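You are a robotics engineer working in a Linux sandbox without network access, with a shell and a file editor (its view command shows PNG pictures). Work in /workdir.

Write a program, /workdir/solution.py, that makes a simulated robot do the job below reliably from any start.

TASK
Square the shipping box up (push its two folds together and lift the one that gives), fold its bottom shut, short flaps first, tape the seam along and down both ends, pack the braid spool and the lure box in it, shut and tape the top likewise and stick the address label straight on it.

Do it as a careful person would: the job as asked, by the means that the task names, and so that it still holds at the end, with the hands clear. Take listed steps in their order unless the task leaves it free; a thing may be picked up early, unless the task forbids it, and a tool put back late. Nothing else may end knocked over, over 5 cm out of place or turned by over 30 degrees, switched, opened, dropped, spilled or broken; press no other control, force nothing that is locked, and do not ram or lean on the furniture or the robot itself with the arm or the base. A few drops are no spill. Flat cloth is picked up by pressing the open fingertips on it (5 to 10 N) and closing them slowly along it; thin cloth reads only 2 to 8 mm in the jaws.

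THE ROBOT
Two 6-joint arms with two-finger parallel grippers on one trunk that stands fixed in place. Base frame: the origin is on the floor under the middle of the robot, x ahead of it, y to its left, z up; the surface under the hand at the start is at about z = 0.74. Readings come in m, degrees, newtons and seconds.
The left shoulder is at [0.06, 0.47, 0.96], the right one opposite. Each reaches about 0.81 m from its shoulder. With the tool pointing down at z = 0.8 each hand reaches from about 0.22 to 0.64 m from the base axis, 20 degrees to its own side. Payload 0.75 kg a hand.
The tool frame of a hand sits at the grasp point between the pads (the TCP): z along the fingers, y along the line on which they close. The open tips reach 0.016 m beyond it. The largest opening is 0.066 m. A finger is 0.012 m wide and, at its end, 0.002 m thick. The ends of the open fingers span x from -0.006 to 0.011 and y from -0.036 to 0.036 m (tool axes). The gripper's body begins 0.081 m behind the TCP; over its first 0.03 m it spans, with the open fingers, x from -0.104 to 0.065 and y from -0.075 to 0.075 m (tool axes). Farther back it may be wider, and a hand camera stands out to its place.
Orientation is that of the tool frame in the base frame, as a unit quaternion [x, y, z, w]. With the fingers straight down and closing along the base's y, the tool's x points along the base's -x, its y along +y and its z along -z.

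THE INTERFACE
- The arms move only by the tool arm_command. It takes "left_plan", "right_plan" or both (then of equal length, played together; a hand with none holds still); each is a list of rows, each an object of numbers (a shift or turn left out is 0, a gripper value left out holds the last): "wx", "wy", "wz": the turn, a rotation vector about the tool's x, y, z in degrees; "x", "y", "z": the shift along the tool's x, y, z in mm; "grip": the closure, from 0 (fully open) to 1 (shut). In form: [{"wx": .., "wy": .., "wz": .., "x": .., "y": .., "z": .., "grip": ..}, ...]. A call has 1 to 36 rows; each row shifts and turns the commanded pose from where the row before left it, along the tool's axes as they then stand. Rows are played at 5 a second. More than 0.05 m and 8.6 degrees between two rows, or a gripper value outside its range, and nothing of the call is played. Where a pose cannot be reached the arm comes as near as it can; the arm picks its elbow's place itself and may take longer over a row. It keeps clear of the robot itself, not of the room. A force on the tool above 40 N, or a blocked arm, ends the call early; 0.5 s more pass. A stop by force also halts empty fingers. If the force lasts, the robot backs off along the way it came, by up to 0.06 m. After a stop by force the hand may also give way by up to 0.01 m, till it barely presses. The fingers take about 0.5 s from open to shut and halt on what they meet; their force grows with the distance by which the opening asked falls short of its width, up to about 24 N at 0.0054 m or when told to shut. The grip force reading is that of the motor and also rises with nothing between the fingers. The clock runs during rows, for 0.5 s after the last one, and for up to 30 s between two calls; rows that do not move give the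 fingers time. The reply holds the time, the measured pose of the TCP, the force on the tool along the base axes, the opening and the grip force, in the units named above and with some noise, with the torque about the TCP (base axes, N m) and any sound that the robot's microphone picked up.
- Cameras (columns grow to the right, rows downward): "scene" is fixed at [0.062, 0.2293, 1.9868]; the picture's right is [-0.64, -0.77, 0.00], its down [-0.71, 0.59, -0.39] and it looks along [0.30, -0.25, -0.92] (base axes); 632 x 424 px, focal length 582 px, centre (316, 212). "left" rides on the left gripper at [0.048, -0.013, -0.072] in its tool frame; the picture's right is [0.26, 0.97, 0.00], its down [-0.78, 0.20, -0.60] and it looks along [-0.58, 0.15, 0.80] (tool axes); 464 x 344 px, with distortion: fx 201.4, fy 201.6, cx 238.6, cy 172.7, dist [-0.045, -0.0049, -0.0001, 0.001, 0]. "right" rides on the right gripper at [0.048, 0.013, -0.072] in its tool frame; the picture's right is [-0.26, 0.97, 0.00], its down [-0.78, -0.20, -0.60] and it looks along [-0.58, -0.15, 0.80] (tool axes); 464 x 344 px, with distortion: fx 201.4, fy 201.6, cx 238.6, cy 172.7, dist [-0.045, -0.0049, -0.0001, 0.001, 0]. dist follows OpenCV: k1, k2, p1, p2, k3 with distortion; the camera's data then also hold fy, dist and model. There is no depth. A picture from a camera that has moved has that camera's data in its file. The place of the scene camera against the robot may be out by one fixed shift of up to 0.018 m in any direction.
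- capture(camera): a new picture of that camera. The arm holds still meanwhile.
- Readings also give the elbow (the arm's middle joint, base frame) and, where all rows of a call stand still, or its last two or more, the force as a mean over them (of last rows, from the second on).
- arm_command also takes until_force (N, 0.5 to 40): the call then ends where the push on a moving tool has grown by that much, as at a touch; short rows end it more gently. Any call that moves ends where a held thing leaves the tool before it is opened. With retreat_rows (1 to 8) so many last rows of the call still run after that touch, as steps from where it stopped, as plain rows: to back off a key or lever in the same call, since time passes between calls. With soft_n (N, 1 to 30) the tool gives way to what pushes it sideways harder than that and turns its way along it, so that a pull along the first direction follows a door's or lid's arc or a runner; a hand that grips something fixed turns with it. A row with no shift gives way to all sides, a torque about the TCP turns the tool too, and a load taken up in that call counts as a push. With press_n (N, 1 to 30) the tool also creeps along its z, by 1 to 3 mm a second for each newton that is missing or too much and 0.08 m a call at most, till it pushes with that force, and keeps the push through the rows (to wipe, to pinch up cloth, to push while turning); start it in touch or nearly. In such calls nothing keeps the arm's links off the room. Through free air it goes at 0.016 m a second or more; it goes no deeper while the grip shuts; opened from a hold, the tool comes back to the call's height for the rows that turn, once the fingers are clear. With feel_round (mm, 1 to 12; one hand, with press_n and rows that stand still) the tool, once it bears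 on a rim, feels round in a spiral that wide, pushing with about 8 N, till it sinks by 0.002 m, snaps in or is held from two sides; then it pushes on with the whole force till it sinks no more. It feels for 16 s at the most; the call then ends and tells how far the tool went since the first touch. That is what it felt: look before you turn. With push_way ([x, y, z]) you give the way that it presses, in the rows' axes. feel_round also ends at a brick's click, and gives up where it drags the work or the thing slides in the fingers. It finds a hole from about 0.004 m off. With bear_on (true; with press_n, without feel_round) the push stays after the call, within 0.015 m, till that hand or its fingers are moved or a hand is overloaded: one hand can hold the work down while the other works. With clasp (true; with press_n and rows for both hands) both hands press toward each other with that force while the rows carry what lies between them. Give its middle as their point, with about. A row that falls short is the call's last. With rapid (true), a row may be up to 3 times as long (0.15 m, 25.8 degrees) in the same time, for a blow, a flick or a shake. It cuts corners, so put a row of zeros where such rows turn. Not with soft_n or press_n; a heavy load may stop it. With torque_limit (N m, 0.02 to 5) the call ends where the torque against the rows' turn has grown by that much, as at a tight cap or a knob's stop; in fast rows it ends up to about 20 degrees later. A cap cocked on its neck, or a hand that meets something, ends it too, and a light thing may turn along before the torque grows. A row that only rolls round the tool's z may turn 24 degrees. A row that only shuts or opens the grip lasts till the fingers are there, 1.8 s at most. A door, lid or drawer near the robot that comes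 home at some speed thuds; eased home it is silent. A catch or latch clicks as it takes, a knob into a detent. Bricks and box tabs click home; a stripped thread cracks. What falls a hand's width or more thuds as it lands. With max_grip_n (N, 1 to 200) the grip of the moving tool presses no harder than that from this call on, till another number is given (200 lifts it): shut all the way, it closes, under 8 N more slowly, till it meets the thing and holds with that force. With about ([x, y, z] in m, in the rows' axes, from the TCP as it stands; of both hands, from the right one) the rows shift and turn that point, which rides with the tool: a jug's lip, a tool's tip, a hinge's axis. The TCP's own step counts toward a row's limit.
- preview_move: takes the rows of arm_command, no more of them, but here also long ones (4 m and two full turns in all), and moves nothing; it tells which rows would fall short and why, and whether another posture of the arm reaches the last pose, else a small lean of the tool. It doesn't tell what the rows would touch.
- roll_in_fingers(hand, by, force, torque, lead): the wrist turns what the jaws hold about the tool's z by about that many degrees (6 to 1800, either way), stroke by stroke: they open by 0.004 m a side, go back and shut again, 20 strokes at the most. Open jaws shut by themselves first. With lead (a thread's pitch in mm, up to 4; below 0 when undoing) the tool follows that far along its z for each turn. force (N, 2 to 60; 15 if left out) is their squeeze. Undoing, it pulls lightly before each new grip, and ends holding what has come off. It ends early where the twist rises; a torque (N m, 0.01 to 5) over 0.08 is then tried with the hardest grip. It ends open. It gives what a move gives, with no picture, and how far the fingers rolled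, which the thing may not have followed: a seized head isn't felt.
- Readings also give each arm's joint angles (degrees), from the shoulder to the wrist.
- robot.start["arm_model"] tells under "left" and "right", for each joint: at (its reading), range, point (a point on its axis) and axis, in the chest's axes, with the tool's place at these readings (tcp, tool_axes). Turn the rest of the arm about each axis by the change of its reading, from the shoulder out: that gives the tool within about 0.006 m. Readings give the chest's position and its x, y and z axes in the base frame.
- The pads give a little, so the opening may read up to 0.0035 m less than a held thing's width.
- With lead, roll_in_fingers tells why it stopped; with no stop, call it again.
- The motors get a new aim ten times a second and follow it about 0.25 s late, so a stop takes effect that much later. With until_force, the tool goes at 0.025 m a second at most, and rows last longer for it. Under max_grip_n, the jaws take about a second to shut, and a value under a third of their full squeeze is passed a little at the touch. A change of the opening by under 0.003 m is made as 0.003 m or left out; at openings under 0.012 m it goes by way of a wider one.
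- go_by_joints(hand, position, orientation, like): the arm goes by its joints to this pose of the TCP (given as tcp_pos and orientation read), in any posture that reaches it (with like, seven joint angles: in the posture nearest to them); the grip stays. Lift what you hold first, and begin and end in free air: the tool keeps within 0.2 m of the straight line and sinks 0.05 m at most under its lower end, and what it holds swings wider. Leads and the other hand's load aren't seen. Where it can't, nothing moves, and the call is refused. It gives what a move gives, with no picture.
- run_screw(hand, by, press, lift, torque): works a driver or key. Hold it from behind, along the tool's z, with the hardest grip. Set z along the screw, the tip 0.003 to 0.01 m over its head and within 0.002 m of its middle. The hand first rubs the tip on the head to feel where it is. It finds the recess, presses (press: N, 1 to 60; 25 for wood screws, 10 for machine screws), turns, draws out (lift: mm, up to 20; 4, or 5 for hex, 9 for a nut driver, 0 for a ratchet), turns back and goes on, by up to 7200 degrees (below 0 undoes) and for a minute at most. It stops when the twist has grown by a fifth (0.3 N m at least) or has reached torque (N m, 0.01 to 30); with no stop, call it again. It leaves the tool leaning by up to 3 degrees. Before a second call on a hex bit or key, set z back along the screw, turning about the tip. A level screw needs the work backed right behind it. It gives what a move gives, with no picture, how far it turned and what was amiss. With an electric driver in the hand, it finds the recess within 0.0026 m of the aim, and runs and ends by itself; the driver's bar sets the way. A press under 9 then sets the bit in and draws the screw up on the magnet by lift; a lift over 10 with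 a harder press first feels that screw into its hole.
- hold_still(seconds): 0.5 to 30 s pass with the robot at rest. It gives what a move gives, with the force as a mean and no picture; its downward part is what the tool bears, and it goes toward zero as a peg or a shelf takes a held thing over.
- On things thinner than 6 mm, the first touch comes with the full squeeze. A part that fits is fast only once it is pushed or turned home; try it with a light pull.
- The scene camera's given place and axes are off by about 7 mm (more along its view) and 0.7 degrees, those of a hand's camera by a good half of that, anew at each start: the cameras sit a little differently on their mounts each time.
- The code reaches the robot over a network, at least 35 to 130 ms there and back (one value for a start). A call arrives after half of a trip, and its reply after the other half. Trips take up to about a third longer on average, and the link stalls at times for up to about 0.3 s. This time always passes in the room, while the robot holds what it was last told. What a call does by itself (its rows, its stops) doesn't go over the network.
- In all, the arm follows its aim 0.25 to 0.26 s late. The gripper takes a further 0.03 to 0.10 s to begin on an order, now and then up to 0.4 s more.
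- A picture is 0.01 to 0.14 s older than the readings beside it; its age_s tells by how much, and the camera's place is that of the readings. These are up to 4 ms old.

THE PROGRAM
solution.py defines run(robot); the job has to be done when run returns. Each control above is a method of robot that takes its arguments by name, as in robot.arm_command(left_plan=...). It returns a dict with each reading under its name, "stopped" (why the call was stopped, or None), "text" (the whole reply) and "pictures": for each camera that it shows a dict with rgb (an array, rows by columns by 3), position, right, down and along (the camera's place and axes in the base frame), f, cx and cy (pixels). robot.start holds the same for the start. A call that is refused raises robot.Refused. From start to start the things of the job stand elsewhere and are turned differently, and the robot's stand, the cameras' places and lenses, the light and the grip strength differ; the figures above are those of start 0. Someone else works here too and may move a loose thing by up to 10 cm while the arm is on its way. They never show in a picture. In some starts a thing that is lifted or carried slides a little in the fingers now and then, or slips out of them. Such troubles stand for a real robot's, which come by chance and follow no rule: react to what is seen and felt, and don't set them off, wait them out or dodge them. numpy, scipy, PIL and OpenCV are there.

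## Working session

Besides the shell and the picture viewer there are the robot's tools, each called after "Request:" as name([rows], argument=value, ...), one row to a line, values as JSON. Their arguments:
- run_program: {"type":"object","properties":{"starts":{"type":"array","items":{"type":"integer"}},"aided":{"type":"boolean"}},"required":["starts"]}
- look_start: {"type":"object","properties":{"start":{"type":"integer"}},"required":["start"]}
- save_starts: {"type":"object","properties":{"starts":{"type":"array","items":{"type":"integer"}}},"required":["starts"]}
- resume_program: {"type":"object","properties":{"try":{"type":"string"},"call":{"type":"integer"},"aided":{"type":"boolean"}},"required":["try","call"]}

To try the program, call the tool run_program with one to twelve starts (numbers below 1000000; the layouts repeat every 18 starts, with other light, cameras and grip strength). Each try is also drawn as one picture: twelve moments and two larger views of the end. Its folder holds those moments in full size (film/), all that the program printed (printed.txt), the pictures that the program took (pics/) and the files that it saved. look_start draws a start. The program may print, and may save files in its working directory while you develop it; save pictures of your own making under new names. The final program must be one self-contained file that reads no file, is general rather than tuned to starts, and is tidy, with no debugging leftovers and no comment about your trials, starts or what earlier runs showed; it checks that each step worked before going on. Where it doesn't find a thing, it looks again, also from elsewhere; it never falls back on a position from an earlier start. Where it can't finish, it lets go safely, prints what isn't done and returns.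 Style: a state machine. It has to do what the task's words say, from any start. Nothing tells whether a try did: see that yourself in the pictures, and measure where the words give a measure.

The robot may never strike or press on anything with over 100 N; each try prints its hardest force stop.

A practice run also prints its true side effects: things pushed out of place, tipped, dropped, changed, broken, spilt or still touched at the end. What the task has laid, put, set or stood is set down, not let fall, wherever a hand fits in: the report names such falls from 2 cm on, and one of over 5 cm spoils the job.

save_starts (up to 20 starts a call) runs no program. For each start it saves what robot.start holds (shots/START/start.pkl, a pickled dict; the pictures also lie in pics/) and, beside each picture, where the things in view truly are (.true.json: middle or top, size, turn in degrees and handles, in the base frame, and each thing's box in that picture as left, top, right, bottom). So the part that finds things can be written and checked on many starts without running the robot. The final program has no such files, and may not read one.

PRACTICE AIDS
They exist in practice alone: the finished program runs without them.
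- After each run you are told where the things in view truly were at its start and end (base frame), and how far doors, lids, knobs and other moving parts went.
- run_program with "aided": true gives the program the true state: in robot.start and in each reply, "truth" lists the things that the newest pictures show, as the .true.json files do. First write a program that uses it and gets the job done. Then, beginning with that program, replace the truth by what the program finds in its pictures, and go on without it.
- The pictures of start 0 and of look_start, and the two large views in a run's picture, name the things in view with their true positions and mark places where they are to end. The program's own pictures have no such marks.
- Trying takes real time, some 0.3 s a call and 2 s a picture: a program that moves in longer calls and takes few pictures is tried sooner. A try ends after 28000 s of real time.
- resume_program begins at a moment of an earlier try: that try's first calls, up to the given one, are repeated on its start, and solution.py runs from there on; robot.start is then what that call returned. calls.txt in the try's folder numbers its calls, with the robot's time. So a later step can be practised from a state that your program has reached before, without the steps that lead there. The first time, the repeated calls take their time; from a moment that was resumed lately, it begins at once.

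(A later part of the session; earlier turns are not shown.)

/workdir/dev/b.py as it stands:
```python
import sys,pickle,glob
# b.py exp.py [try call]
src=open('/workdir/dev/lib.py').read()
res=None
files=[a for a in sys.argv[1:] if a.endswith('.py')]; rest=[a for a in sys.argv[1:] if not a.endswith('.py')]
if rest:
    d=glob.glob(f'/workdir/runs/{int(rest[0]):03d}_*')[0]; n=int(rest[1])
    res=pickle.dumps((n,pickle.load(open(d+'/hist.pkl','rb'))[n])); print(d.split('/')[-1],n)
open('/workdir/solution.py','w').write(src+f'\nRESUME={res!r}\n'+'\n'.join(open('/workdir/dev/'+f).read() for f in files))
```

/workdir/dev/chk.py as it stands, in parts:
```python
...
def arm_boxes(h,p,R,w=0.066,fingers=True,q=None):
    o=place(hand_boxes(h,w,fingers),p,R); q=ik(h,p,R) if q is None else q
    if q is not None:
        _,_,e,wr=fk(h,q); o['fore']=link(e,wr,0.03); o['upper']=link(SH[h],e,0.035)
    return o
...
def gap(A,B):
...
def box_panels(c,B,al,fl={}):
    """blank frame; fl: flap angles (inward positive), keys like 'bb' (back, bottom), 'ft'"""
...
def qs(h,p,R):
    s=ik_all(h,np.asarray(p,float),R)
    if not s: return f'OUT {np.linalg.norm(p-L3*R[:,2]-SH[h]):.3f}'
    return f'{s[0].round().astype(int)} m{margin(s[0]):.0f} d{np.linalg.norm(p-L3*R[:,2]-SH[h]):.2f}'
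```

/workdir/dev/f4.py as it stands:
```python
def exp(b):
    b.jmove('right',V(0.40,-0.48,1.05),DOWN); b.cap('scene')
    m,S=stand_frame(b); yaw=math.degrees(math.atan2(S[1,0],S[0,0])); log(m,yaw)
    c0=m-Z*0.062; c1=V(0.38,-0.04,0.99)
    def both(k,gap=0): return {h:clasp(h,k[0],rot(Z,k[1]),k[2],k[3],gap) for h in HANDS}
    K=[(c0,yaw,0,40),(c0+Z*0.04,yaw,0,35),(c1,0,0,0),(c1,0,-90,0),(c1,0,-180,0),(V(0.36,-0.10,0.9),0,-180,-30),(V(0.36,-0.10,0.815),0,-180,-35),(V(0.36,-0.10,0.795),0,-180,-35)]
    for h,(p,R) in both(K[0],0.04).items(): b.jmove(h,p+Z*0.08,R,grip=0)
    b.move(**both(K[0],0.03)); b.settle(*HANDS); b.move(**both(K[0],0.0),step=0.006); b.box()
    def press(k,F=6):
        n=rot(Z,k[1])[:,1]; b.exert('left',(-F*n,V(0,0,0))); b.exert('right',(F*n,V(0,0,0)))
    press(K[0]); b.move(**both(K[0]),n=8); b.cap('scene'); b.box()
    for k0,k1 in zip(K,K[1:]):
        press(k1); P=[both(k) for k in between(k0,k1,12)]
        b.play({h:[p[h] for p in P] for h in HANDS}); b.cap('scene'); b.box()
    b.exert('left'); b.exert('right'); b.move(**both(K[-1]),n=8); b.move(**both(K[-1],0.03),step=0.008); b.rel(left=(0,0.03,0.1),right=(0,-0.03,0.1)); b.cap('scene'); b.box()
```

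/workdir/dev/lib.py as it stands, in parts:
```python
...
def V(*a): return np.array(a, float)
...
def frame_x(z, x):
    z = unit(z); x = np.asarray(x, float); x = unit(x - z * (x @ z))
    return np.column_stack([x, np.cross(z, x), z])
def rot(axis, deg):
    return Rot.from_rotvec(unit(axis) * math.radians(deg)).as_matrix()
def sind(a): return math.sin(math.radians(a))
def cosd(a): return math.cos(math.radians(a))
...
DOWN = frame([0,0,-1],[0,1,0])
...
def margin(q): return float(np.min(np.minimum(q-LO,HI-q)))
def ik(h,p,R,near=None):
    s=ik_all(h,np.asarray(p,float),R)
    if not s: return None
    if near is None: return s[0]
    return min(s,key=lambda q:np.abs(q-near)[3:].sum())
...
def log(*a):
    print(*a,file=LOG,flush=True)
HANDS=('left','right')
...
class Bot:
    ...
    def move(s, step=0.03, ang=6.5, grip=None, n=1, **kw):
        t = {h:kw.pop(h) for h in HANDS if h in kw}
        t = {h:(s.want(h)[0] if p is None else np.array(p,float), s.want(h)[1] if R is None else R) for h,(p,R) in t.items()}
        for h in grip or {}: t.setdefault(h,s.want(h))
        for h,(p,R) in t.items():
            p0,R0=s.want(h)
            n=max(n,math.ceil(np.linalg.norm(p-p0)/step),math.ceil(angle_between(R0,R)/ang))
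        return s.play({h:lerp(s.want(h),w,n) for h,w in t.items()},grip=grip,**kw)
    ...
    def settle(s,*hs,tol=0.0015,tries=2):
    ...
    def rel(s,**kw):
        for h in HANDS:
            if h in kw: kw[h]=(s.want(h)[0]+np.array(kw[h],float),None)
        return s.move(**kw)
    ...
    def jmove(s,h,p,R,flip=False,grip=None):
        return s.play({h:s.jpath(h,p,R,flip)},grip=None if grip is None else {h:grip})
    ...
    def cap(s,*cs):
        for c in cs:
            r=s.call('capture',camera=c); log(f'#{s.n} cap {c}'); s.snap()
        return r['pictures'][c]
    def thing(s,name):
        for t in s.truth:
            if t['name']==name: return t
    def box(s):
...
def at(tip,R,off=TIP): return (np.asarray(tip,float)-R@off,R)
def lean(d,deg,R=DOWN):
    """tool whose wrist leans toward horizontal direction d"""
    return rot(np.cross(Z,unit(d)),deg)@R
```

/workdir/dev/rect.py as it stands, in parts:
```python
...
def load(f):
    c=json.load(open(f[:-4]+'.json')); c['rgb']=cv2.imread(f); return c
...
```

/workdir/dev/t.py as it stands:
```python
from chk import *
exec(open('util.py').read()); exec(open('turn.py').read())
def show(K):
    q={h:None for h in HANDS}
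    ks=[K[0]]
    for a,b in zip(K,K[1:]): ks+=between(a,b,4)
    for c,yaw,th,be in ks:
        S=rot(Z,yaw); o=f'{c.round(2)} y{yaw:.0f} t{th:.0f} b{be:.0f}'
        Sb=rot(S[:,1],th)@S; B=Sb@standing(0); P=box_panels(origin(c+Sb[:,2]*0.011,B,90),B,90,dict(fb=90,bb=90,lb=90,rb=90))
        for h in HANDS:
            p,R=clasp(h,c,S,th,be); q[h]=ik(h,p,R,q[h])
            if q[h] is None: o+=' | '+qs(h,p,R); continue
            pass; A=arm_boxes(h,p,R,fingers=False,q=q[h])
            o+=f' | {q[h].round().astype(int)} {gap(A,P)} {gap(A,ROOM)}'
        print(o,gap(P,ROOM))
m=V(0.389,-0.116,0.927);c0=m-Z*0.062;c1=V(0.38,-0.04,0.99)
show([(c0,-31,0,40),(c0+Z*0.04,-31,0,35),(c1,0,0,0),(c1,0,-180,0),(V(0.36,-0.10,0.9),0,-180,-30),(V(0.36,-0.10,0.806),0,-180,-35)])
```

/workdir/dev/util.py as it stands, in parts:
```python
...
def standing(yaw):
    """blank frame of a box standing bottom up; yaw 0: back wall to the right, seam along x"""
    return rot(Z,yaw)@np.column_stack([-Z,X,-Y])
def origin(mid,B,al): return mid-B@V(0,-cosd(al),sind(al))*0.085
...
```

```bash
cd /workdir/dev; cat > turn.py <<'E'
RHO={'left':-5,'right':30}
def clasp(h,c,S,theta,beta,gap=0.0):
    s=1 if h=='left' else -1; n=s*S[:,1]; w=rot(S[:,1],RHO[h]+theta)@Z
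    if h=='left' and beta>0: beta*=0.4
    z=-(n*cosd(beta)+w*sind(beta))
    return at(c+n*(0.087+0.006*abs(sind(beta))+gap),frame_x(z,w))
def between(k0,k1,n): return [tuple(a+(b-a)*i/n for a,b in zip(k0,k1)) for i in range(1,n+1)]
E
python3 t.py | cut -c1-200
```

```text
[ 0.39 -0.12  0.86] y-31 t0 b40 | [-35  66  44 -77  80 -66] 70:cam/f 50:hous/table | [ 21  12 137  95  47  75] 29:cam/b 44:hous/plat 1:ft/table
[ 0.39 -0.12  0.88] y-31 t0 b39 | [-35  65  45 -77  80 -67] 71:cam/f 59:hous/table | [ 21  10 138  95  47  76] 31:cam/b 48:hous/plat 11:ft/table
[ 0.39 -0.12  0.88] y-31 t0 b38 | [-35  64  45 -77  81 -68] 71:cam/f 68:hous/table | [ 21   8 138  96  47  77] 33:cam/b 53:hous/plat 21:ft/table
[ 0.39 -0.12  0.9 ] y-31 t0 b36 | [-35  63  45 -78  81 -68] 72:cam/f 71:upper/plat | [ 21   6 139  96  47  77] 35:cam/b 58:hous/plat 31:ft/table
[ 0.39 -0.12  0.9 ] y-31 t0 b35 | [-34  62  45 -78  82 -69] 72:cam/f 71:upper/plat | [ 21   5 139  96  47  78] 36:cam/b 63:hous/plat 41:ft/table
[ 0.39 -0.1   0.93] y-23 t0 b26 | [-33  49  70 -86  75 -57] 76:cam/f 72:upper/plat | [ 20   7 136 100  55  72] 50:cam/b 73:hous/plat 42:rt/plat
[ 0.38 -0.08  0.95] y-16 t0 b18 | [-32  40  87 -95  72 -49] 79:cam/f 77:upper/plat | [ 20  11 132 102  62  69] 63:cam/b 86:hous/plat 45:rt/plat
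[ 0.38 -0.06  0.97] y-8 t0 b9 | [ -32   31  101 -105   70  -40] 83:cam/f 82:upper/plat | [ 20  15 128 104  70  67] 75:cam/b 95:upper/plat 50:rt/plat
[ 0.38 -0.04  0.99] y0 t0 b0 | [ -33   24  113 -115   68  -33] 86:cam/f 87:upper/plat | [ 22  19 122 107  77  67] 86:cam/b 91:upper/plat 62:rt/plat
[ 0.38 -0.04  0.99] y0 t-45 b0 | [ -33   24  113 -115   68   12] 86:cam/f 87:upper/plat | [ 22  19 122 107  77  22] 86:cam/b 91:upper/plat 76:rt/table
[ 0.38 -0.04  0.99] y0 t-90 b0 | [ -33   24  113 -115   68   57] 86:cam/f 87:upper/plat | [ 22  19 122 107  77 -23] 86:cam/b 91:upper/plat 119:rb/plat
[ 0.38 -0.04  0.99] y0 t-135 b0 | [ -33   24  113 -115   68  102] 86:cam/f 87:upper/plat | [ 22  19 122 107  77 -68] 86:cam/b 91:upper/plat 120:r/table
[ 0.38 -0.04  0.99] y0 t-180 b0 | [ -33   24  113 -115   68  147] 86:cam/f 87:upper/plat | [  22   19  122  107   77 -113] 86:cam/b 91:upper/plat 101:lb/plat
[ 0.38 -0.06  0.97] y0 t-180 b-8 | [ -36   24  112 -112   60  145] 91:cam/f 87:upper/plat | [  19   19  121   98   75 -110] 91:cam/b 92:upper/plat 80:lb/plat
[ 0.37 -0.07  0.94] y0 t-180 b-15 | [ -39   24  111 -109   51  141] 87:rail/ft 87:upper/plat | [  17   20  120   88   74 -107] 87:rail/b 92:upper/plat 61:l/plat
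[ 0.36 -0.08  0.92] y0 t-180 b-22 | [ -42   24  108 -103   43  135] 75:hous/ft 86:upper/plat | [  16   21  118   80   73 -105] 72:hous/bt 92:upper/plat 46:l/plat
[ 0.36 -0.1   0.9 ] y0 t-180 b-30 | [-45  26 105 -94  35 125] 60:hous/ft 85:upper/plat | [  15   22  117   71   72 -102] 53:hous/bt 91:upper/plat 38:l/plat
[ 0.36 -0.1   0.88] y0 t-180 b-31 | [-46  29 105 -97  35 129] 58:hous/ft 84:upper/plat | [  15   25  116   71   71 -104] 49:hous/bt 89:upper/plat 38:l/plat
[ 0.36 -0.1   0.85] y0 t-180 b-32 | [-46  31 105 -99  34 132] 55:hous/ft 82:upper/plat | [  15   28  116   71   69 -107] 46:hous/bt 87:upper/plat 38:l/plat
[ 0.36 -0.1   0.83] y0 t-180 b-34 | [ -46   34  104 -101   34  135] 53:hous/ft 76:cam/table | [  16   32  115   71   68 -109] 43:hous/bt 77:rail/table 25:fb/table
[ 0.36 -0.1   0.81] y0 t-180 b-35 | [ -46   37  104 -103   33  138] 51:hous/ft 55:cam/table | [  16   35  114   71   66 -111] 39:hous/bt 55:rail/table 2:fb/table
```

```bash
cd /workdir/dev; python3 b.py util.py turn.py f4.py 60 183
```

```text
060_start4 183
```

Request:
resume_program(try="060_start4", call=183, aided=true)

```text
start 4: the program ran to its end; ended at 406 s after 29 calls; force stops 1, the hardest at 40 N; side effects: none; picture: runs/061_start4/film.png
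truly, at the start (base frame, m): shipping box middle [0.45, -0.09, 0.742], turned -90.0 degrees; braid spool middle [0.41, 0.085, 0.76], turned -173.0 degrees; shipping box inside top [0.405, -0.09, 0.828], turned -90.0 degrees; lure box middle [0.389, 0.234, 0.757], turned -20.0 degrees; address label middle [0.57, 0.14, 0.815], turned -90.0 degrees; shipping box front bottom flap middle [0.356, -0.09, 0.742], turned to 0.0 degrees (shut 90.0, open 0.0); shipping box left bottom flap middle [0.36, -0.055, 0.749], turned to 0.0 degrees (shut 90.0, open 0.0); shipping box back bottom flap middle [0.356, -0.26, 0.752], turned to 0.0 degrees (shut 90.0, open 0.0); shipping box left wall middle [0.45, -0.055, 0.749], turned to 2.0 degrees (shut 90.0, open 0.0); shipping box back wall middle [0.45, -0.26, 0.752], turned to 178.0 degrees (shut 90.0, open 0.0); label feeder middle [0.596, 0.14, 0.777], turned -90.0 degrees; shipping box left top flap middle [0.54, -0.055, 0.749], turned to 0.0 degrees (shut 90.0, open 0.0); shipping box front top flap middle [0.544, -0.09, 0.742], turned to 0.0 degrees (shut 90.0, open 0.0); shipping box back top flap middle [0.544, -0.26, 0.752], turned to 0.0 degrees (shut 90.0, open 0.0); black crank grip middle [0.48, 0.485, 0.766], turned -90.0 degrees; gold cap nut middle [0.55, 0.5, 0.757], turned -90.0 degrees
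truly, at the end (base frame, m): shipping box middle [0.347, -0.029, 0.792], turned -1.0 degrees; braid spool middle [0.41, 0.085, 0.76], turned -173.0 degrees; shipping box inside top [0.345, -0.117, 0.748], turned -1.0 degrees; lure box middle [0.389, 0.234, 0.757], turned -20.0 degrees; address label middle [0.57, 0.14, 0.815], turned -90.0 degrees; shipping box back top flap middle [0.35, -0.202, 0.887], turned to 0.8 degrees (shut 90.0, open 0.0); shipping box front top flap middle [0.347, -0.03, 0.886], turned to 1.0 degrees (shut 90.0, open 0.0); shipping box back wall middle [0.35, -0.203, 0.794], turned to 92.2 degrees (shut 90.0, open 0.0); shipping box right top flap middle [0.47, -0.118, 0.883], turned to 0.3 degrees (shut 90.0, open 0.0); shipping box back bottom flap middle [0.35, -0.16, 0.742], turned to 89.6 degrees (shut 90.0, open 0.0); shipping box left top flap middle [0.227, -0.113, 0.883], turned to 1.3 degrees (shut 90.0, open 0.0); shipping box front bottom flap middle [0.346, -0.073, 0.742], turned to 90.2 degrees (shut 90.0, open 0.0); shipping box right wall middle [0.47, -0.119, 0.793], turned to 87.8 degrees (shut 90.0, open 0.0); shipping box right bottom flap middle [0.427, -0.12, 0.746], turned to 89.9 degrees (shut 90.0, open 0.0); shipping box left bottom flap middle [0.269, -0.114, 0.746], turned to 89.9 degrees (shut 90.0, open 0.0); label feeder middle [0.596, 0.14, 0.777], turned -90.0 degrees
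truly, parts that move: shipping box front bottom flap turns from 90 (shut) to 0 (open) degrees: 0 at the start, 0 to 90.3 on the way, 90.2 at the end; shipping box left bottom flap turns from 90 (shut) to 0 (open) degrees: 0 at the start, 0 to 90 on the way, 89.9 at the end; shipping box back bottom flap turns from 90 (shut) to 0 (open) degrees: 0 at the start, 0 to 89.6 on the way, 89.6 at the end; shipping box left wall turns from 90 (shut) to 0 (open) degrees: 2 at the start, 2 to 87.8 on the way, 87.8 at the end; shipping box back wall turns from 90 (shut) to 0 (open) degrees: 178 at the start, 92.2 to 178 on the way, 92.2 at the end; shipping box left top flap turns from 90 (shut) to 0 (open) degrees: 0 at the start, -0.3 to 2 on the way, 1.3 at the end; shipping box front top flap turns from 90 (shut) to 0 (open) degrees: 0 at the start, -3 to 1 on the way, 1 at the end; shipping box back top flap turns from 90 (shut) to 0 (open) degrees: 0 at the start, 0 to 0.8 on the way, 0.8 at the end
```

```bash
cd /workdir/dev; ./L; ./P 4 0.6 scene
```

```text
/workdir/runs/061_start4
#184  r 398 -480 1050 e -2 0 0 F -1 0 -4 w66
[ 0.38638277 -0.11547003  0.927     ] -30.435226272107595
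#186  l 439 43 977 e -20 34 28 F -8 4 0 w66
#187  l 458 10 949 e -1 1 0 F -10 6 1 w66
#188  r 319 -241 955 e 1 1 1 F 4 0 -1 w66
#189  l 458 1 893 e 4 1 24 F -13 12 20 w66
#189  r 325 -232 873 e 2 1 -1 F 2 0 3 w66
#190 settle l 458 0 892 e 4 0 23 F -15 12 27 w66
#190 settle r 323 -232 876 e 0 1 2 F 4 1 -4 w66
#191 settle l 458 0 893 e 4 0 23 F -6 3 2 w66
#191 settle r 323 -233 872 e -1 0 -2 F 0 -1 -4 w66
    !! stopped in row 2 (left hand): the force on the tool passed its limit at 40 N (the readings are from after the stop); the commanded pose is now the mea []
#192  l 467 -11 892 e 28 15 23 F -12 18 27 w66
#192  r 341 -208 880 e 2 -1 6 F -5 -3 2 w66
    BOX[0.437, -0.039, 0.876] y150 t90 babof=90 fbof=90 lbof=90 lw=88 rbof=90 rw=88
#193  l 453 -26 891 e 14 0 22 F 0 17 22 w66
#193  r 341 -202 883 e 3 5 9 F -4 -3 2 w66
    BOX[0.439, -0.034, 0.876] y151 t90 babof=90 fbof=90 lbof=90 lw=88 rbof=90 rw=88
#195  l 442 -27 893 e 3 -1 -16 F 15 3 -2 w66
#195  r 336 -207 918 e -1 0 5 F 0 -6 -2 w66
    BOX[0.429, -0.035, 0.876] y150 t90 babof=90 fbof=90 lbof=90 lw=88 rbof=90 rw=88
#197  l 389 66 969 e 9 3 -21 F 7 9 -4 w66
#197  r 380 -146 996 e 0 -3 7 F -6 -13 1 w66
    BOX[0.386, 0.053, 0.956] y-178 t92 babof=90 fbof=90 lbof=90 lw=88 rbof=90 rw=88
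#199  l 387 68 972 e 7 5 -18 F 6 12 -5 w66
#199  r 385 -148 998 e 5 -4 8 F -2 -15 0 w66
    BOX[0.412, 0.042, 0.967] y-91 t73 babof=90 fbof=90 lbof=90 lw=88 rbof=90 rw=88
#201  l 381 64 970 e 1 1 -20 F 4 11 -4 w66
#201  r 380 -145 998 e 0 -2 8 F -4 -14 1 w66
    BOX[0.397, 0.042, 0.991] y-16 t75 babof=90 fbof=90 lbof=90 lw=88 rbof=90 rw=88
#203  l 351 0 890 e -9 -4 -18 F -4 12 1 w66
#203  r 357 -198 915 e -7 6 8 F -6 -8 2 w66
    BOX[0.316, -0.018, 0.859] y4 t78 babof=90 fbof=90 lbof=90 ltf=2 lw=88 rbof=90 rw=88
#205  l 350 -1 809 e -9 -5 -15 F -2 10 3 w66
#205  r 359 -197 832 e -6 7 9 F -5 -9 4 w66
    BOX[0.332, -0.011, 0.816] y0 t77 babof=90 fbof=90 lbof=90 ltf=1 lw=88 rbof=90 rw=88
#207  l 350 -1 789 e -10 -4 -15 F -1 10 1 w66
#207  r 360 -196 814 e -4 7 11 F -6 -11 4 w66
    BOX[0.337, -0.009, 0.805] y-1 t78 babof=90 fbof=90 ftf=1 lbof=90 ltf=1 lw=88 rbof=90 rw=88
#209  l 353 1 787 e -6 -3 -17 F -2 2 1 w66
#209  r 366 -199 812 e 1 5 9 F -5 -1 2 w66
#210  l 357 36 786 e -3 2 -18 F 3 -4 -5 w66
#210  r 366 -232 810 e 1 1 7 F 5 2 -4 w66
#211  l 357 64 887 e -2 0 -17 F 4 -4 -2 w66
#211  r 363 -264 909 e -1 0 6 F 2 1 -4 w66
    BOX[0.347, -0.029, 0.792] y-1 t90 babof=90 fbof=90 ftf=1 lbof=90 ltf=1 rbof=90 rw=88
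```

View /tmp/a.png

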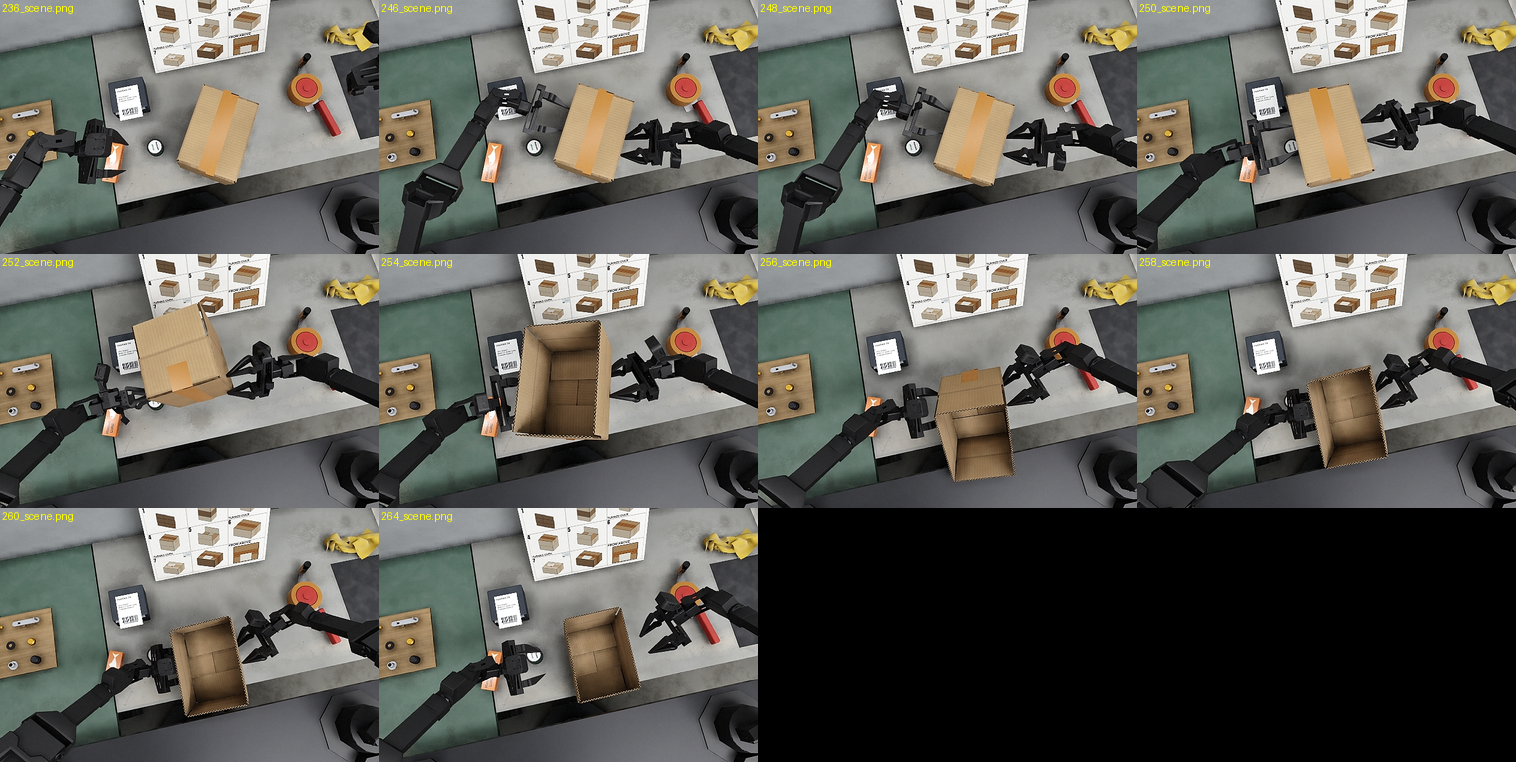

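```bash
cd /workdir/dev; cat > t.py <<'E'
import json,glob
for s in range(18):
    T={}
    for f in glob.glob(f'/workdir/shots/{s}/pics/*.true.json'):
        d=json.load(open(f)); d=d['things'] if isinstance(d,dict) and 'things' in d else d
        for t in d: T[t['name']]=t
    o=f'{s:2d}'
    for k in ('shipping box','braid spool','lure box','label feeder','red tape gun','leaflet'):
        t=T.get(k); o+=f" | {k.split()[-1][:5]} "+(f"{t['centre'][0]:.3f} {t['centre'][1]:.3f} {t.get('yaw',0):4.0f}" if t else '-'*17)
    print(o)
print(T['lure box'],T['braid spool'],T['address label'],T['label feeder'],sep='\n')
E
python3 t.py
cat > t2.py <<'E'
from chk import *
exec(open('util.py').read())
m=V(0.35,-0.11,0.791); S=np.eye(3); B=rot(S[:,1],180)@S@standing(0); P=box_panels(origin(m,B,90),B,90,dict(fb=90,bb=90,lb=90,rb=90))
for k in ('fb','bb','lb','rb'): P.pop(k)
for ln in (15,20,25,30):
  for off in (0,15,-15):
    for l in (-0.015,-0.03,-0.045):
        d=rot(Z,off)@Y; p,R=at(V(0.35+0.025,-0.11+l,0.775),lean(d,ln,frame_x(-Z,d)))
        print(ln,off,l,qs('left',p,R),gap(arm_boxes('left',p,R),P))
E
python3 t2.py
```

```text
 0 | box 0.400 -0.090  -90 | spool 0.358 0.067  -87 | box 0.290 0.140  -87 | feede 0.546 0.140  -90 | gun 0.414 -0.491   10 | leafl 0.734 -0.175  -90
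 1 | box 0.384 -0.011 -107 | spool 0.436 0.177 -137 | box 0.342 0.328  112 | feede 0.575 0.234 -115 | gun 0.450 -0.395   24 | leafl -----------------
 2 | box 0.400 -0.090  -90 | spool 0.418 0.152  -67 | box 0.254 0.204   94 | feede 0.546 0.140  -90 | gun ----------------- | leafl -----------------
 3 | box ----------------- | spool 0.383 0.111  -95 | box 0.283 0.071   96 | feede 0.546 0.090  -90 | gun ----------------- | leafl 0.734 -0.225  -90
 4 | box 0.450 -0.090  -90 | spool 0.410 0.085 -173 | box 0.389 0.234  -20 | feede 0.596 0.140  -90 | gun ----------------- | leafl -----------------
 5 | box 0.385 -0.166  -77 | spool 0.399 0.040   93 | box 0.338 0.146  -33 | feede 0.586 0.110  -92 | gun ----------------- | leafl -----------------
 6 | box 0.329 -0.102  -75 | spool 0.303 0.188   84 | box 0.405 0.120 -109 | feede 0.578 0.163  -93 | gun ----------------- | leafl -----------------
 7 | box 0.400 -0.090  -90 | spool 0.394 0.173  -99 | box 0.249 0.200   90 | feede 0.546 0.140  -90 | gun ----------------- | leafl -----------------
 8 | box 0.450 -0.140  -90 | spool 0.464 0.036  100 | box 0.363 0.125  -11 | feede 0.596 0.090  -90 | gun ----------------- | leafl -----------------
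 9 | box 0.342 -0.052  -74 | spool 0.404 0.209   34 | box 0.300 0.275   68 | feede 0.589 0.174  -92 | gun 0.417 -0.408    4 | leafl -----------------
10 | box 0.379 -0.121  -81 | spool 0.368 0.204   61 | box 0.349 0.106   -4 | feede 0.538 0.154  -73 | gun ----------------- | leafl 0.712 -0.171  -89
11 | box ----------------- | spool 0.493 0.155   89 | box 0.323 0.164  -91 | feede 0.596 0.090  -90 | gun ----------------- | leafl -----------------
12 | box 0.401 -0.121  -77 | spool 0.388 0.063   -5 | box 0.528 0.182  -97 | feede 0.678 0.154  -72 | gun ----------------- | leafl 0.790 -0.160  -99
13 | box ----------------- | spool 0.429 0.101   48 | box 0.316 0.144   75 | feede 0.576 0.081  -87 | gun 0.441 -0.520   15 | leafl 0.750 -0.236  -99
14 | box 0.380 -0.106  -88 | spool 0.457 0.135 -109 | box 0.360 0.125  -87 | feede 0.637 0.131  -84 | gun ----------------- | leafl -----------------
15 | box ----------------- | spool 0.493 0.196   94 | box 0.340 0.194  -90 | feede 0.669 0.170  -92 | gun 0.455 -0.421   -5 | leafl 0.760 -0.160  -89
16 | box ----------------- | spool 0.438 0.170  127 | box 0.329 0.174 -110 | feede 0.579 0.153  -93 | gun 0.524 -0.423    3 | leafl -----------------
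17 | box 0.447 -0.120  -83 | spool 0.433 0.094  -19 | box 0.399 0.208  146 | feede 0.616 0.140  -88 | gun 0.545 -0.488   20 | leafl -----------------
{'name': 'lure box', 'centre': [0.399, 0.208, 0.757], 'size': [0.13, 0.045, 0.035], 'yaw': 146.0, 'tilt': 0, 'foot_top_z': [0.74, 0.775], 'box': [240, 65, 316, 139]}
{'name': 'braid spool', 'centre': [0.433, 0.094, 0.76], 'size': [0.056, 0.056, 0.04], 'yaw': -19.0, 'tilt': 0, 'foot_top_z': [0.74, 0.78], 'box': [192, 92, 224, 131]}
{'name': 'address label', 'centre': [0.59, 0.139, 0.815], 'size': [0.076, 0.114, 0.0], 'yaw': -88.0, 'tilt': 0, 'foot_top_z': [0.814, 0.816], 'box': [200, 175, 242, 216]}
{'name': 'label feeder', 'centre': [0.616, 0.14, 0.777], 'size': [0.12, 0.118, 0.075], 'yaw': -88.0, 'tilt': 0, 'foot_top_z': [0.74, 0.815], 'box': [191, 164, 251, 223]}
15 0 -0.015 OUT 0.625 -5:hous/bt
15 0 -0.03 OUT 0.638 -11:hous/bt
15 0 -0.045 OUT 0.651 -15:hous/bt
15 15 -0.015 OUT 0.619 -4:hous/bt
15 15 -0.03 OUT 0.633 -11:hous/bt
15 15 -0.045 OUT 0.646 -14:hous/bt
15 -15 -0.015 OUT 0.634 -2:hous/bt
15 -15 -0.03 OUT 0.647 -10:hous/bt
15 -15 -0.045 OUT 0.660 -14:hous/bt
20 0 -0.015 OUT 0.609 -6:cam/ft
20 0 -0.03 OUT 0.622 -3:hous/bt
20 0 -0.045 OUT 0.635 -8:hous/bt
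20 15 -0.015 [-61  70  25  -5  66  16] m-0 d0.60 -3:cam/ft
20 15 -0.03 OUT 0.615 -2:hous/bt
20 15 -0.045 OUT 0.628 -7:hous/bt
20 -15 -0.015 OUT 0.621 -5:cam/ft
20 -15 -0.03 OUT 0.634 -3:hous/bt
20 -15 -0.045 OUT 0.647 -7:hous/bt
25 0 -0.015 [-58  67  34 -15  59  37] m3 d0.59 -15:wrist/ft
25 0 -0.03 OUT 0.607 -2:cam/ft
25 0 -0.045 OUT 0.620 0:hous/bt
25 15 -0.015 [-60  63  42  -8  52  18] m7 d0.58 -12:wrist/ft
25 15 -0.03 [-61  68  30  -7  57  17] m2 d0.60 -0:wrist/ft
25 15 -0.045 OUT 0.611 -0:hous/bt
25 -15 -0.015 OUT 0.610 -15:wrist/ft
25 -15 -0.03 OUT 0.622 -2:cam/ft
25 -15 -0.045 OUT 0.635 -2:hous/bt
30 0 -0.015 [-57  62  45 -21  49  43] m8 d0.58 -26:wrist/ft
30 0 -0.03 [-58  67  35 -19  54  40] m3 d0.59 -18:wrist/ft
30 0 -0.045 OUT 0.605 -5:wrist/ft
30 15 -0.015 [-60  58  52 -12  41  22] m12 d0.57 -28:wrist/ft
30 15 -0.03 [-60  62  44 -10  45  20] m8 d0.58 -15:wrist/ft
30 15 -0.045 [-61  68  33  -9  50  18] m2 d0.59 -3:wrist/ft
30 -15 -0.015 [-55  70  29 -25  63  58] m0 d0.60 -28:wrist/ft
30 -15 -0.03 OUT 0.611 -18:wrist/ft
30 -15 -0.045 OUT 0.624 -5:wrist/ft
```

```bash
cd /workdir/dev; cat > pack.py <<'E'
def up_frame(b):
    t=b.thing('shipping box inside top'); return V(t['centre'][0],t['centre'][1],0.845),rot(Z,(t['yaw']+90)%180-90)
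def item_pose(tip,d,ln=25): return at(tip,lean(d,ln,frame_x(-Z,d)))
def items(b):
    for k in ('lure box','braid spool'):
        t=b.thing(k); log('    ',k,t and (t['centre'],t['yaw'],t.get('tilt')))
E
cat > f4.py <<'E'
def exp(b):
    for h in HANDS: b.arm[h].bias[:]=0; b.arm[h].load_to[:]=0
    b.move(left=(V(0.36,0.16,1.0),None),right=(V(0.38,-0.36,1.0),None)); b.jmove('right',V(0.40,-0.48,1.05),DOWN)
    b.jmove('left',*item_pose(V(0.36,0.16,1.0),Y)); b.cap('scene')
    m,S=up_frame(b); log(m,S[:,0])
    for name,a in (('lure box',-0.033),('braid spool',0.022)):
        t=b.thing(name); c=V(*t['centre'])
        if name=='lure box':
            u=rot(Z,t['yaw'])@X; d=max((u,-u),key=lambda d:margin(ik('left',*item_pose(c-0.03*d,d)))+30*d[1]); tip=c-0.03*d; z=0.755; off=0
        else: d=Y; tip=c-0.003*d; z=0.757; off=15
        tip[2]=z
        b.jmove('left',*item_pose(tip+Z*0.12,d),grip=0); b.move(left=item_pose(tip+Z*0.05,d)); b.settle('left'); b.cap('left')
        b.move(left=item_pose(tip,d),step=0.01); b.cap('left'); items(b)
        b.move(grip={'left':1},n=6,max_grip_n=12); items(b)
        b.move(left=item_pose(V(tip[0],tip[1],1.0),d)); b.cap('left'); items(b)
        d=rot(Z,off)@S[:,1]; P=lambda z,l=-0.03:item_pose(V(m[0],m[1],z)+S@V(a,l,0),d)
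        b.jmove('left',*P(0.975)); b.settle('left'); b.cap('left','scene'); items(b); b.box()
        b.move(left=P(0.87),step=0.015); b.cap('left'); items(b); b.box()
        b.move(left=P(z+0.012),step=0.01); b.cap('left','scene'); items(b); b.box()
        b.move(grip={'left':0.15 if off==0 else 0},n=6); items(b)
        b.move(left=P(0.975),step=0.015); b.move(left=item_pose(V(0.36,0.16,1.0),Y)); b.cap('scene'); items(b); b.box()
E
python3 b.py util.py pack.py f4.py 61 212
```

```text
061_start4 212
```

Request:
resume_program(try="061_start4", call=212, aided=true)

```text
start 4: the program crashed; ended at 414 s after 4 calls; force stops 1, the hardest at 40 N; side effects: none; picture: runs/062_start4/film.png
truly, at the start (base frame, m): shipping box middle [0.45, -0.09, 0.742], turned -90.0 degrees; braid spool middle [0.41, 0.085, 0.76], turned -173.0 degrees; shipping box inside top [0.405, -0.09, 0.828], turned -90.0 degrees; lure box middle [0.389, 0.234, 0.757], turned -20.0 degrees; address label middle [0.57, 0.14, 0.815], turned -90.0 degrees; shipping box front bottom flap middle [0.356, -0.09, 0.742], turned to 0.0 degrees (shut 90.0, open 0.0); shipping box left bottom flap middle [0.36, -0.055, 0.749], turned to 0.0 degrees (shut 90.0, open 0.0); shipping box back bottom flap middle [0.356, -0.26, 0.752], turned to 0.0 degrees (shut 90.0, open 0.0); shipping box left wall middle [0.45, -0.055, 0.749], turned to 2.0 degrees (shut 90.0, open 0.0); shipping box back wall middle [0.45, -0.26, 0.752], turned to 178.0 degrees (shut 90.0, open 0.0); label feeder middle [0.596, 0.14, 0.777], turned -90.0 degrees; shipping box left top flap middle [0.54, -0.055, 0.749], turned to 0.0 degrees (shut 90.0, open 0.0); shipping box front top flap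 middle [0.544, -0.09, 0.742], turned to 0.0 degrees (shut 90.0, open 0.0); shipping box back top flap middle [0.544, -0.26, 0.752], turned to 0.0 degrees (shut 90.0, open 0.0); black crank grip middle [0.48, 0.485, 0.766], turned -90.0 degrees; gold cap nut middle [0.55, 0.5, 0.757], turned -90.0 degrees
truly, at the end (base frame, m): shipping box middle [0.347, -0.029, 0.792], turned -1.0 degrees; braid spool middle [0.41, 0.085, 0.76], turned -173.0 degrees; shipping box inside top [0.345, -0.117, 0.748], turned -1.0 degrees; lure box middle [0.389, 0.234, 0.757], turned -20.0 degrees; address label middle [0.57, 0.14, 0.815], turned -90.0 degrees; shipping box front top flap middle [0.347, -0.03, 0.886], turned to 1.0 degrees (shut 90.0, open 0.0); red tape gun middle [0.467, -0.488, 0.769], turned 11.0 degrees; shipping box back top flap middle [0.35, -0.202, 0.887], turned to 0.8 degrees (shut 90.0, open 0.0); shipping box right top flap middle [0.47, -0.118, 0.883], turned to 0.3 degrees (shut 90.0, open 0.0); shipping box left top flap middle [0.227, -0.113, 0.883], turned to 1.3 degrees (shut 90.0, open 0.0); label feeder middle [0.596, 0.14, 0.777], turned -90.0 degrees; shipping box front bottom flap middle [0.346, -0.073, 0.742], turned to 90.2 degrees (shut 90.0, open 0.0); shipping box right wall middle [0.47, -0.119, 0.793], turned to 87.8 degrees (shut 90.0, open 0.0); shipping box back wall middle [0.35, -0.203, 0.794], turned to 92.2 degrees (shut 90.0, open 0.0); shipping box right bottom flap middle [0.427, -0.12, 0.746], turned to 89.9 degrees (shut 90.0, open 0.0); shipping box left bottom flap middle [0.269, -0.114, 0.746], turned to 89.9 degrees (shut 90.0, open 0.0)
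truly, parts that move: shipping box front bottom flap turns from 90 (shut) to 0 (open) degrees: 0 at the start, 0 to 90.2 on the way, 90.2 at the end; shipping box left bottom flap turns from 90 (shut) to 0 (open) degrees: 0 at the start, 0 to 90 on the way, 89.9 at the end; shipping box back bottom flap turns from 90 (shut) to 0 (open) degrees: 0 at the start, 0 to 89.6 on the way, 89.6 at the end; shipping box left wall turns from 90 (shut) to 0 (open) degrees: 2 at the start, 2 to 87.8 on the way, 87.8 at the end; shipping box back wall turns from 90 (shut) to 0 (open) degrees: 178 at the start, 92.2 to 178 on the way, 92.2 at the end; shipping box left top flap turns from 90 (shut) to 0 (open) degrees: 0 at the start, 0 to 1.3 on the way, 1.3 at the end; shipping box front top flap turns from 90 (shut) to 0 (open) degrees: 0 at the start, 0 to 1 on the way, 1 at the end; shipping box back top flap turns from 90 (shut) to 0 (open) degrees: 0 at the start, 0 to 0.8 on the way, 0.8 at the end
Traceback (most recent call last):
  File "solution.py", line 228, in run
    try: exp(b)
         ~~~^^^
  File "solution.py", line 352, in exp
    m,S=up_frame(b); log(m,S[:,0])
        ~~~~~~~~^^^
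  File "solution.py", line 342, in up_frame
    t=b.thing('shipping box inside top'); return V(t['centre'][0],t['centre'][1],0.845),rot(Z,(t['yaw']+90)%180-90)
                                                   ~^^^^^^^^^^
TypeError: 'NoneType' object is not subscriptable
```

```bash
cd /workdir/dev; ./L; ./P 4 0.7 left
```

```text
/workdir/runs/062_start4
#213  l 362 162 1007 e 2 2 7 F 4 -3 0 w66
#213  r 381 -361 1004 e 1 -1 4 F -1 1 -4 w66
#214  r 400 -482 1056 e 0 -2 6 F 0 -1 -3 w66
#215  l 360 167 1023 e 0 1 8 F -4 4 -1 w66
        ~~~~~~~~^^^
  File "solution.py", line 342, in up_frame
    t=b.thing('shipping box inside top'); return V(t['centre'][0],t['centre'][1],0.845),rot(Z,(t['yaw']+90)%180-90)
                                                   ~^^^^^^^^^^
TypeError: 'NoneType' object is not subscriptablels: cannot access '/workdir/runs/062_start4/pics/*left.png': No such file or directory
Traceback (most recent call last):
  File "/workdir/dev/mont.py", line 13, in <module>
    w=max(i.width for i in ims);h=max(i.height for i in ims)
ValueError: max() iterable argument is empty
```

View /tmp/a.png

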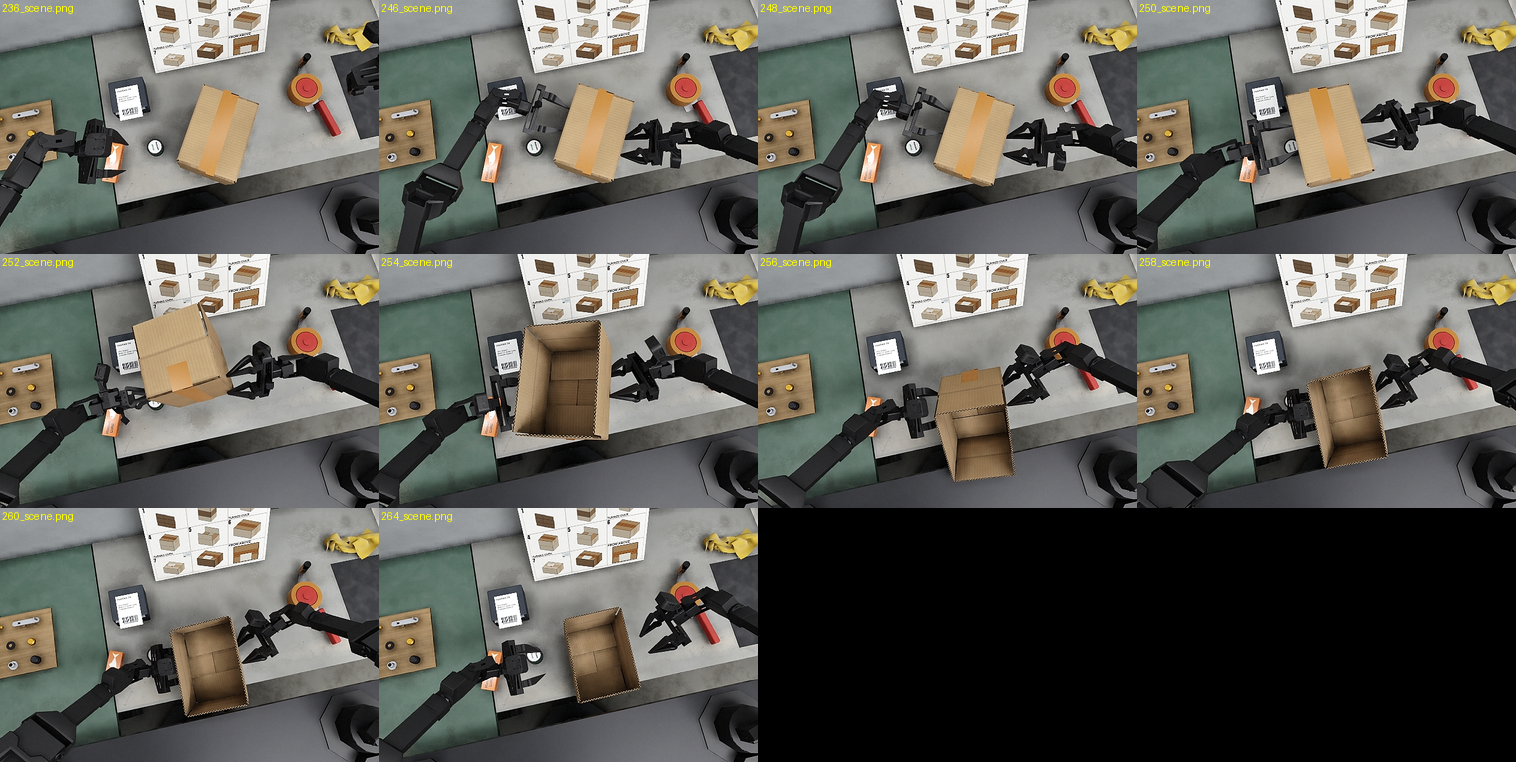

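```bash
cd /workdir/dev; sed -i "s/    t=b.thing('shipping box inside top'); return .*/    m,S=stand_frame(b); return V(m[0],m[1],0.842),S/" pack.py
sed -i "s/b.jmove('right',V(0.40,-0.48,1.05),DOWN)$/b.sync('right',V(0.40,-0.48,1.05),DOWN)/; s/b.jmove('left',\*item_pose(V(0.36,0.16,1.0),Y)); b.cap('scene')/b.sync('left',*item_pose(V(0.36,0.16,1.0),Y)); b.cap('scene')/" f4.py; python3 b.py util.py pack.py f4.py 61 212
```

```text
061_start4 212
```

Request:
resume_program(try="061_start4", call=212, aided=true)

```text
start 4: the program crashed; ended at 425 s after 14 calls; force stops 0; side effects: order lure is still touched; picture: runs/063_start4/film.png
truly, at the start (base frame, m): shipping box middle [0.45, -0.09, 0.742], turned -90.0 degrees; braid spool middle [0.41, 0.085, 0.76], turned -173.0 degrees; shipping box inside top [0.405, -0.09, 0.828], turned -90.0 degrees; lure box middle [0.389, 0.234, 0.757], turned -20.0 degrees; address label middle [0.57, 0.14, 0.815], turned -90.0 degrees; shipping box front bottom flap middle [0.356, -0.09, 0.742], turned to 0.0 degrees (shut 90.0, open 0.0); shipping box left bottom flap middle [0.36, -0.055, 0.749], turned to 0.0 degrees (shut 90.0, open 0.0); shipping box back bottom flap middle [0.356, -0.26, 0.752], turned to 0.0 degrees (shut 90.0, open 0.0); shipping box left wall middle [0.45, -0.055, 0.749], turned to 2.0 degrees (shut 90.0, open 0.0); shipping box back wall middle [0.45, -0.26, 0.752], turned to 178.0 degrees (shut 90.0, open 0.0); label feeder middle [0.596, 0.14, 0.777], turned -90.0 degrees; shipping box left top flap middle [0.54, -0.055, 0.749], turned to 0.0 degrees (shut 90.0, open 0.0); shipping box front top flap middle [0.544, -0.09, 0.742], turned to 0.0 degrees (shut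 90.0, open 0.0); shipping box back top flap middle [0.544, -0.26, 0.752], turned to 0.0 degrees (shut 90.0, open 0.0); black crank grip middle [0.48, 0.485, 0.766], turned -90.0 degrees; gold cap nut middle [0.55, 0.5, 0.757], turned -90.0 degrees
truly, at the end (base frame, m): shipping box middle [0.347, -0.029, 0.792], turned -1.0 degrees; braid spool middle [0.41, 0.085, 0.76], turned -173.0 degrees; shipping box inside top [0.345, -0.117, 0.748], turned -1.0 degrees; lure box middle [0.387, 0.236, 1.001], turned -18.0 degrees; address label middle [0.57, 0.14, 0.815], turned -90.0 degrees; shipping box front top flap middle [0.347, -0.03, 0.886], turned to 1.0 degrees (shut 90.0, open 0.0); red tape gun middle [0.467, -0.488, 0.769], turned 11.0 degrees; label feeder middle [0.596, 0.14, 0.777], turned -90.0 degrees; shipping box back top flap middle [0.35, -0.202, 0.887], turned to 0.8 degrees (shut 90.0, open 0.0); black crank grip middle [0.48, 0.485, 0.766], turned -90.0 degrees; shipping box right top flap middle [0.47, -0.118, 0.883], turned to 0.3 degrees (shut 90.0, open 0.0); shipping box back wall middle [0.35, -0.203, 0.794], turned to 92.2 degrees (shut 90.0, open 0.0); gold cap nut middle [0.55, 0.5, 0.757], turned -90.0 degrees; shipping box left top flap middle [0.227, -0.113, 0.883], turned to 1.3 degrees (shut 90.0, open 0.0); shipping box front bottom flap middle [0.346, -0.073, 0.742], turned to 90.2 degrees (shut 90.0, open 0.0); shipping box right wall middle [0.47, -0.119, 0.793], turned to 87.8 degrees (shut 90.0, open 0.0)
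truly, parts that move: shipping box front bottom flap turns from 90 (shut) to 0 (open) degrees: 0 at the start, 0 to 90.2 on the way, 90.2 at the end; shipping box left bottom flap turns from 90 (shut) to 0 (open) degrees: 0 at the start, 0 to 89.9 on the way, 89.9 at the end; shipping box back bottom flap turns from 90 (shut) to 0 (open) degrees: 0 at the start, 0 to 89.6 on the way, 89.6 at the end; shipping box left wall turns from 90 (shut) to 0 (open) degrees: 2 at the start, 2 to 87.8 on the way, 87.8 at the end; shipping box back wall turns from 90 (shut) to 0 (open) degrees: 178 at the start, 92.2 to 178 on the way, 92.2 at the end; shipping box left top flap turns from 90 (shut) to 0 (open) degrees: 0 at the start, 0 to 1.3 on the way, 1.3 at the end; shipping box front top flap turns from 90 (shut) to 0 (open) degrees: 0 at the start, 0 to 1 on the way, 1 at the end; shipping box back top flap turns from 90 (shut) to 0 (open) degrees: 0 at the start, 0 to 0.8 on the way, 0.8 at the end
Traceback (most recent call last):
  File "solution.py", line 228, in run
    try: exp(b)
         ~~~^^^
  File "solution.py", line 364, in exp
    b.jmove('left',*P(0.975)); b.settle('left'); b.cap('left','scene'); items(b); b.box()
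    ~~~~~~~^^^^^^^^^^^^^^^^^^
  File "solution.py", line 199, in jmove
    return s.play({h:s.jpath(h,p,R,flip)},grip=None if grip is None else {h:grip})
                     ~~~~~~~^^^^^^^^^^^^
  File "solution.py", line 191, in jpath
    q0=s.arm[h].q; q1=ik_all(h,np.array(p,float),R)[1 if flip else 0]
                      ~~~~~~~~~~~~~~~~~~~~~~~~~~~~~^^^^^^^^^^^^^^^^^^
IndexError: list index out of range
```

```bash
cd /workdir/dev; ./L; ./P 4 0.7 left
```

```text
/workdir/runs/063_start4
#213  l 361 161 1007 e 1 1 7 F 4 -3 0 w66
#213  r 381 -361 1004 e 1 -1 4 F -1 1 -4 w66
#214 sync r 400 -484 1050 e 0 -5 0 F 0 -1 -3 w66
#215 sync l 359 173 1016 e -1 6 2 F -4 4 -1 w66
[ 0.34860079 -0.1164909   0.842     ] [ 0.9998001 -0.019994   0.       ]
#217  l 411 225 889 e 0 -1 -1 F 1 0 2 w66
#218  l 409 225 819 e -1 -1 -1 F 0 0 2 w66
#219 settle l 412 226 819 e 2 0 0 F -4 4 2 w66
#220 settle l 410 227 819 e 0 1 -1 F 4 -2 -3 w66
#222  l 411 226 770 e 0 0 0 F 0 0 2 w66
     lure box ([0.389, 0.234, 0.757], -20.0, 0)
     braid spool ([0.41, 0.085, 0.76], -173.0, 0)
#224  l 410 225 769 e -1 -1 -1 F 1 0 2 w44
     lure box ([0.39, 0.239, 0.758], -17.0, 0)
     braid spool ([0.41, 0.085, 0.76], -173.0, 0)
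#225  l 409 226 1014 e -2 0 -1 F 0 0 -4 w44
     lure box ([0.387, 0.236, 1.001], -18.0, 1)
     braid spool ([0.41, 0.085, 0.76], -173.0, 0)
                     ~~~~~~~^^^^^^^^^^^^
  File "solution.py", line 191, in jpath
    q0=s.arm[h].q; q1=ik_all(h,np.array(p,float),R)[1 if flip else 0]
                      ~~~~~~~~~~~~~~~~~~~~~~~~~~~~~^^^^^^^^^^^^^^^^^^
IndexError: list index out of range
```

```bash
cd /workdir/dev; cat > f4.py <<'E'
def exp(b):
    b.cap('scene'); m,S=up_frame(b); c=V(m[0],m[1],0.79)
    p,R=clasp('right',c,S,-180,-35,0.03); b.jmove('right',p+Z*0.1,R); b.move(right=(p,R))
    b.move(right=clasp('right',V(0.345,-0.06,0.79),np.eye(3),-180,-35),step=0.012); b.box(); b.rel(right=(0,-0.05,0.03)); b.cap('scene'); b.box()
    m,S=up_frame(b); log(m,S[:,0])
    for name,a in (('lure box',-0.033),('braid spool',0.022)):
        if name=='lure box': z=0.755; off=0
        else:
            t=b.thing(name); c=V(*t['centre']); d=Y; tip=c-0.003*d; z=0.757; off=15
            tip[2]=z
            b.jmove('left',*item_pose(tip+Z*0.2,d),grip=0); b.move(left=item_pose(tip+Z*0.05,d)); b.settle('left'); b.cap('left')
            b.move(left=item_pose(tip,d),step=0.01); b.cap('left'); items(b)
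            b.move(grip={'left':1},n=6,max_grip_n=12); items(b)
            b.move(left=item_pose(V(tip[0],tip[1],1.0),d)); b.cap('left'); items(b)
        d=rot(Z,off)@S[:,1]; P=lambda z,l=-0.03:item_pose(V(m[0],m[1],z)+S@V(a,l,0),d)
        b.jmove('left',*P(0.975)); b.settle('left'); b.cap('left','scene'); items(b); b.box()
        b.move(left=P(0.87),step=0.015); b.cap('left'); items(b); b.box()
        b.move(left=P(z+0.012),step=0.01); b.cap('left','scene'); items(b); b.box()
        b.move(grip={'left':0.15 if off==0 else 0},n=6); items(b)
        b.move(left=P(0.975),step=0.015); b.move(left=item_pose(V(0.36,0.16,1.0),Y)); b.cap('scene'); items(b); b.box()
E
python3 b.py util.py pack.py turn.py f4.py 63 226
```

```text
063_start4 226
```

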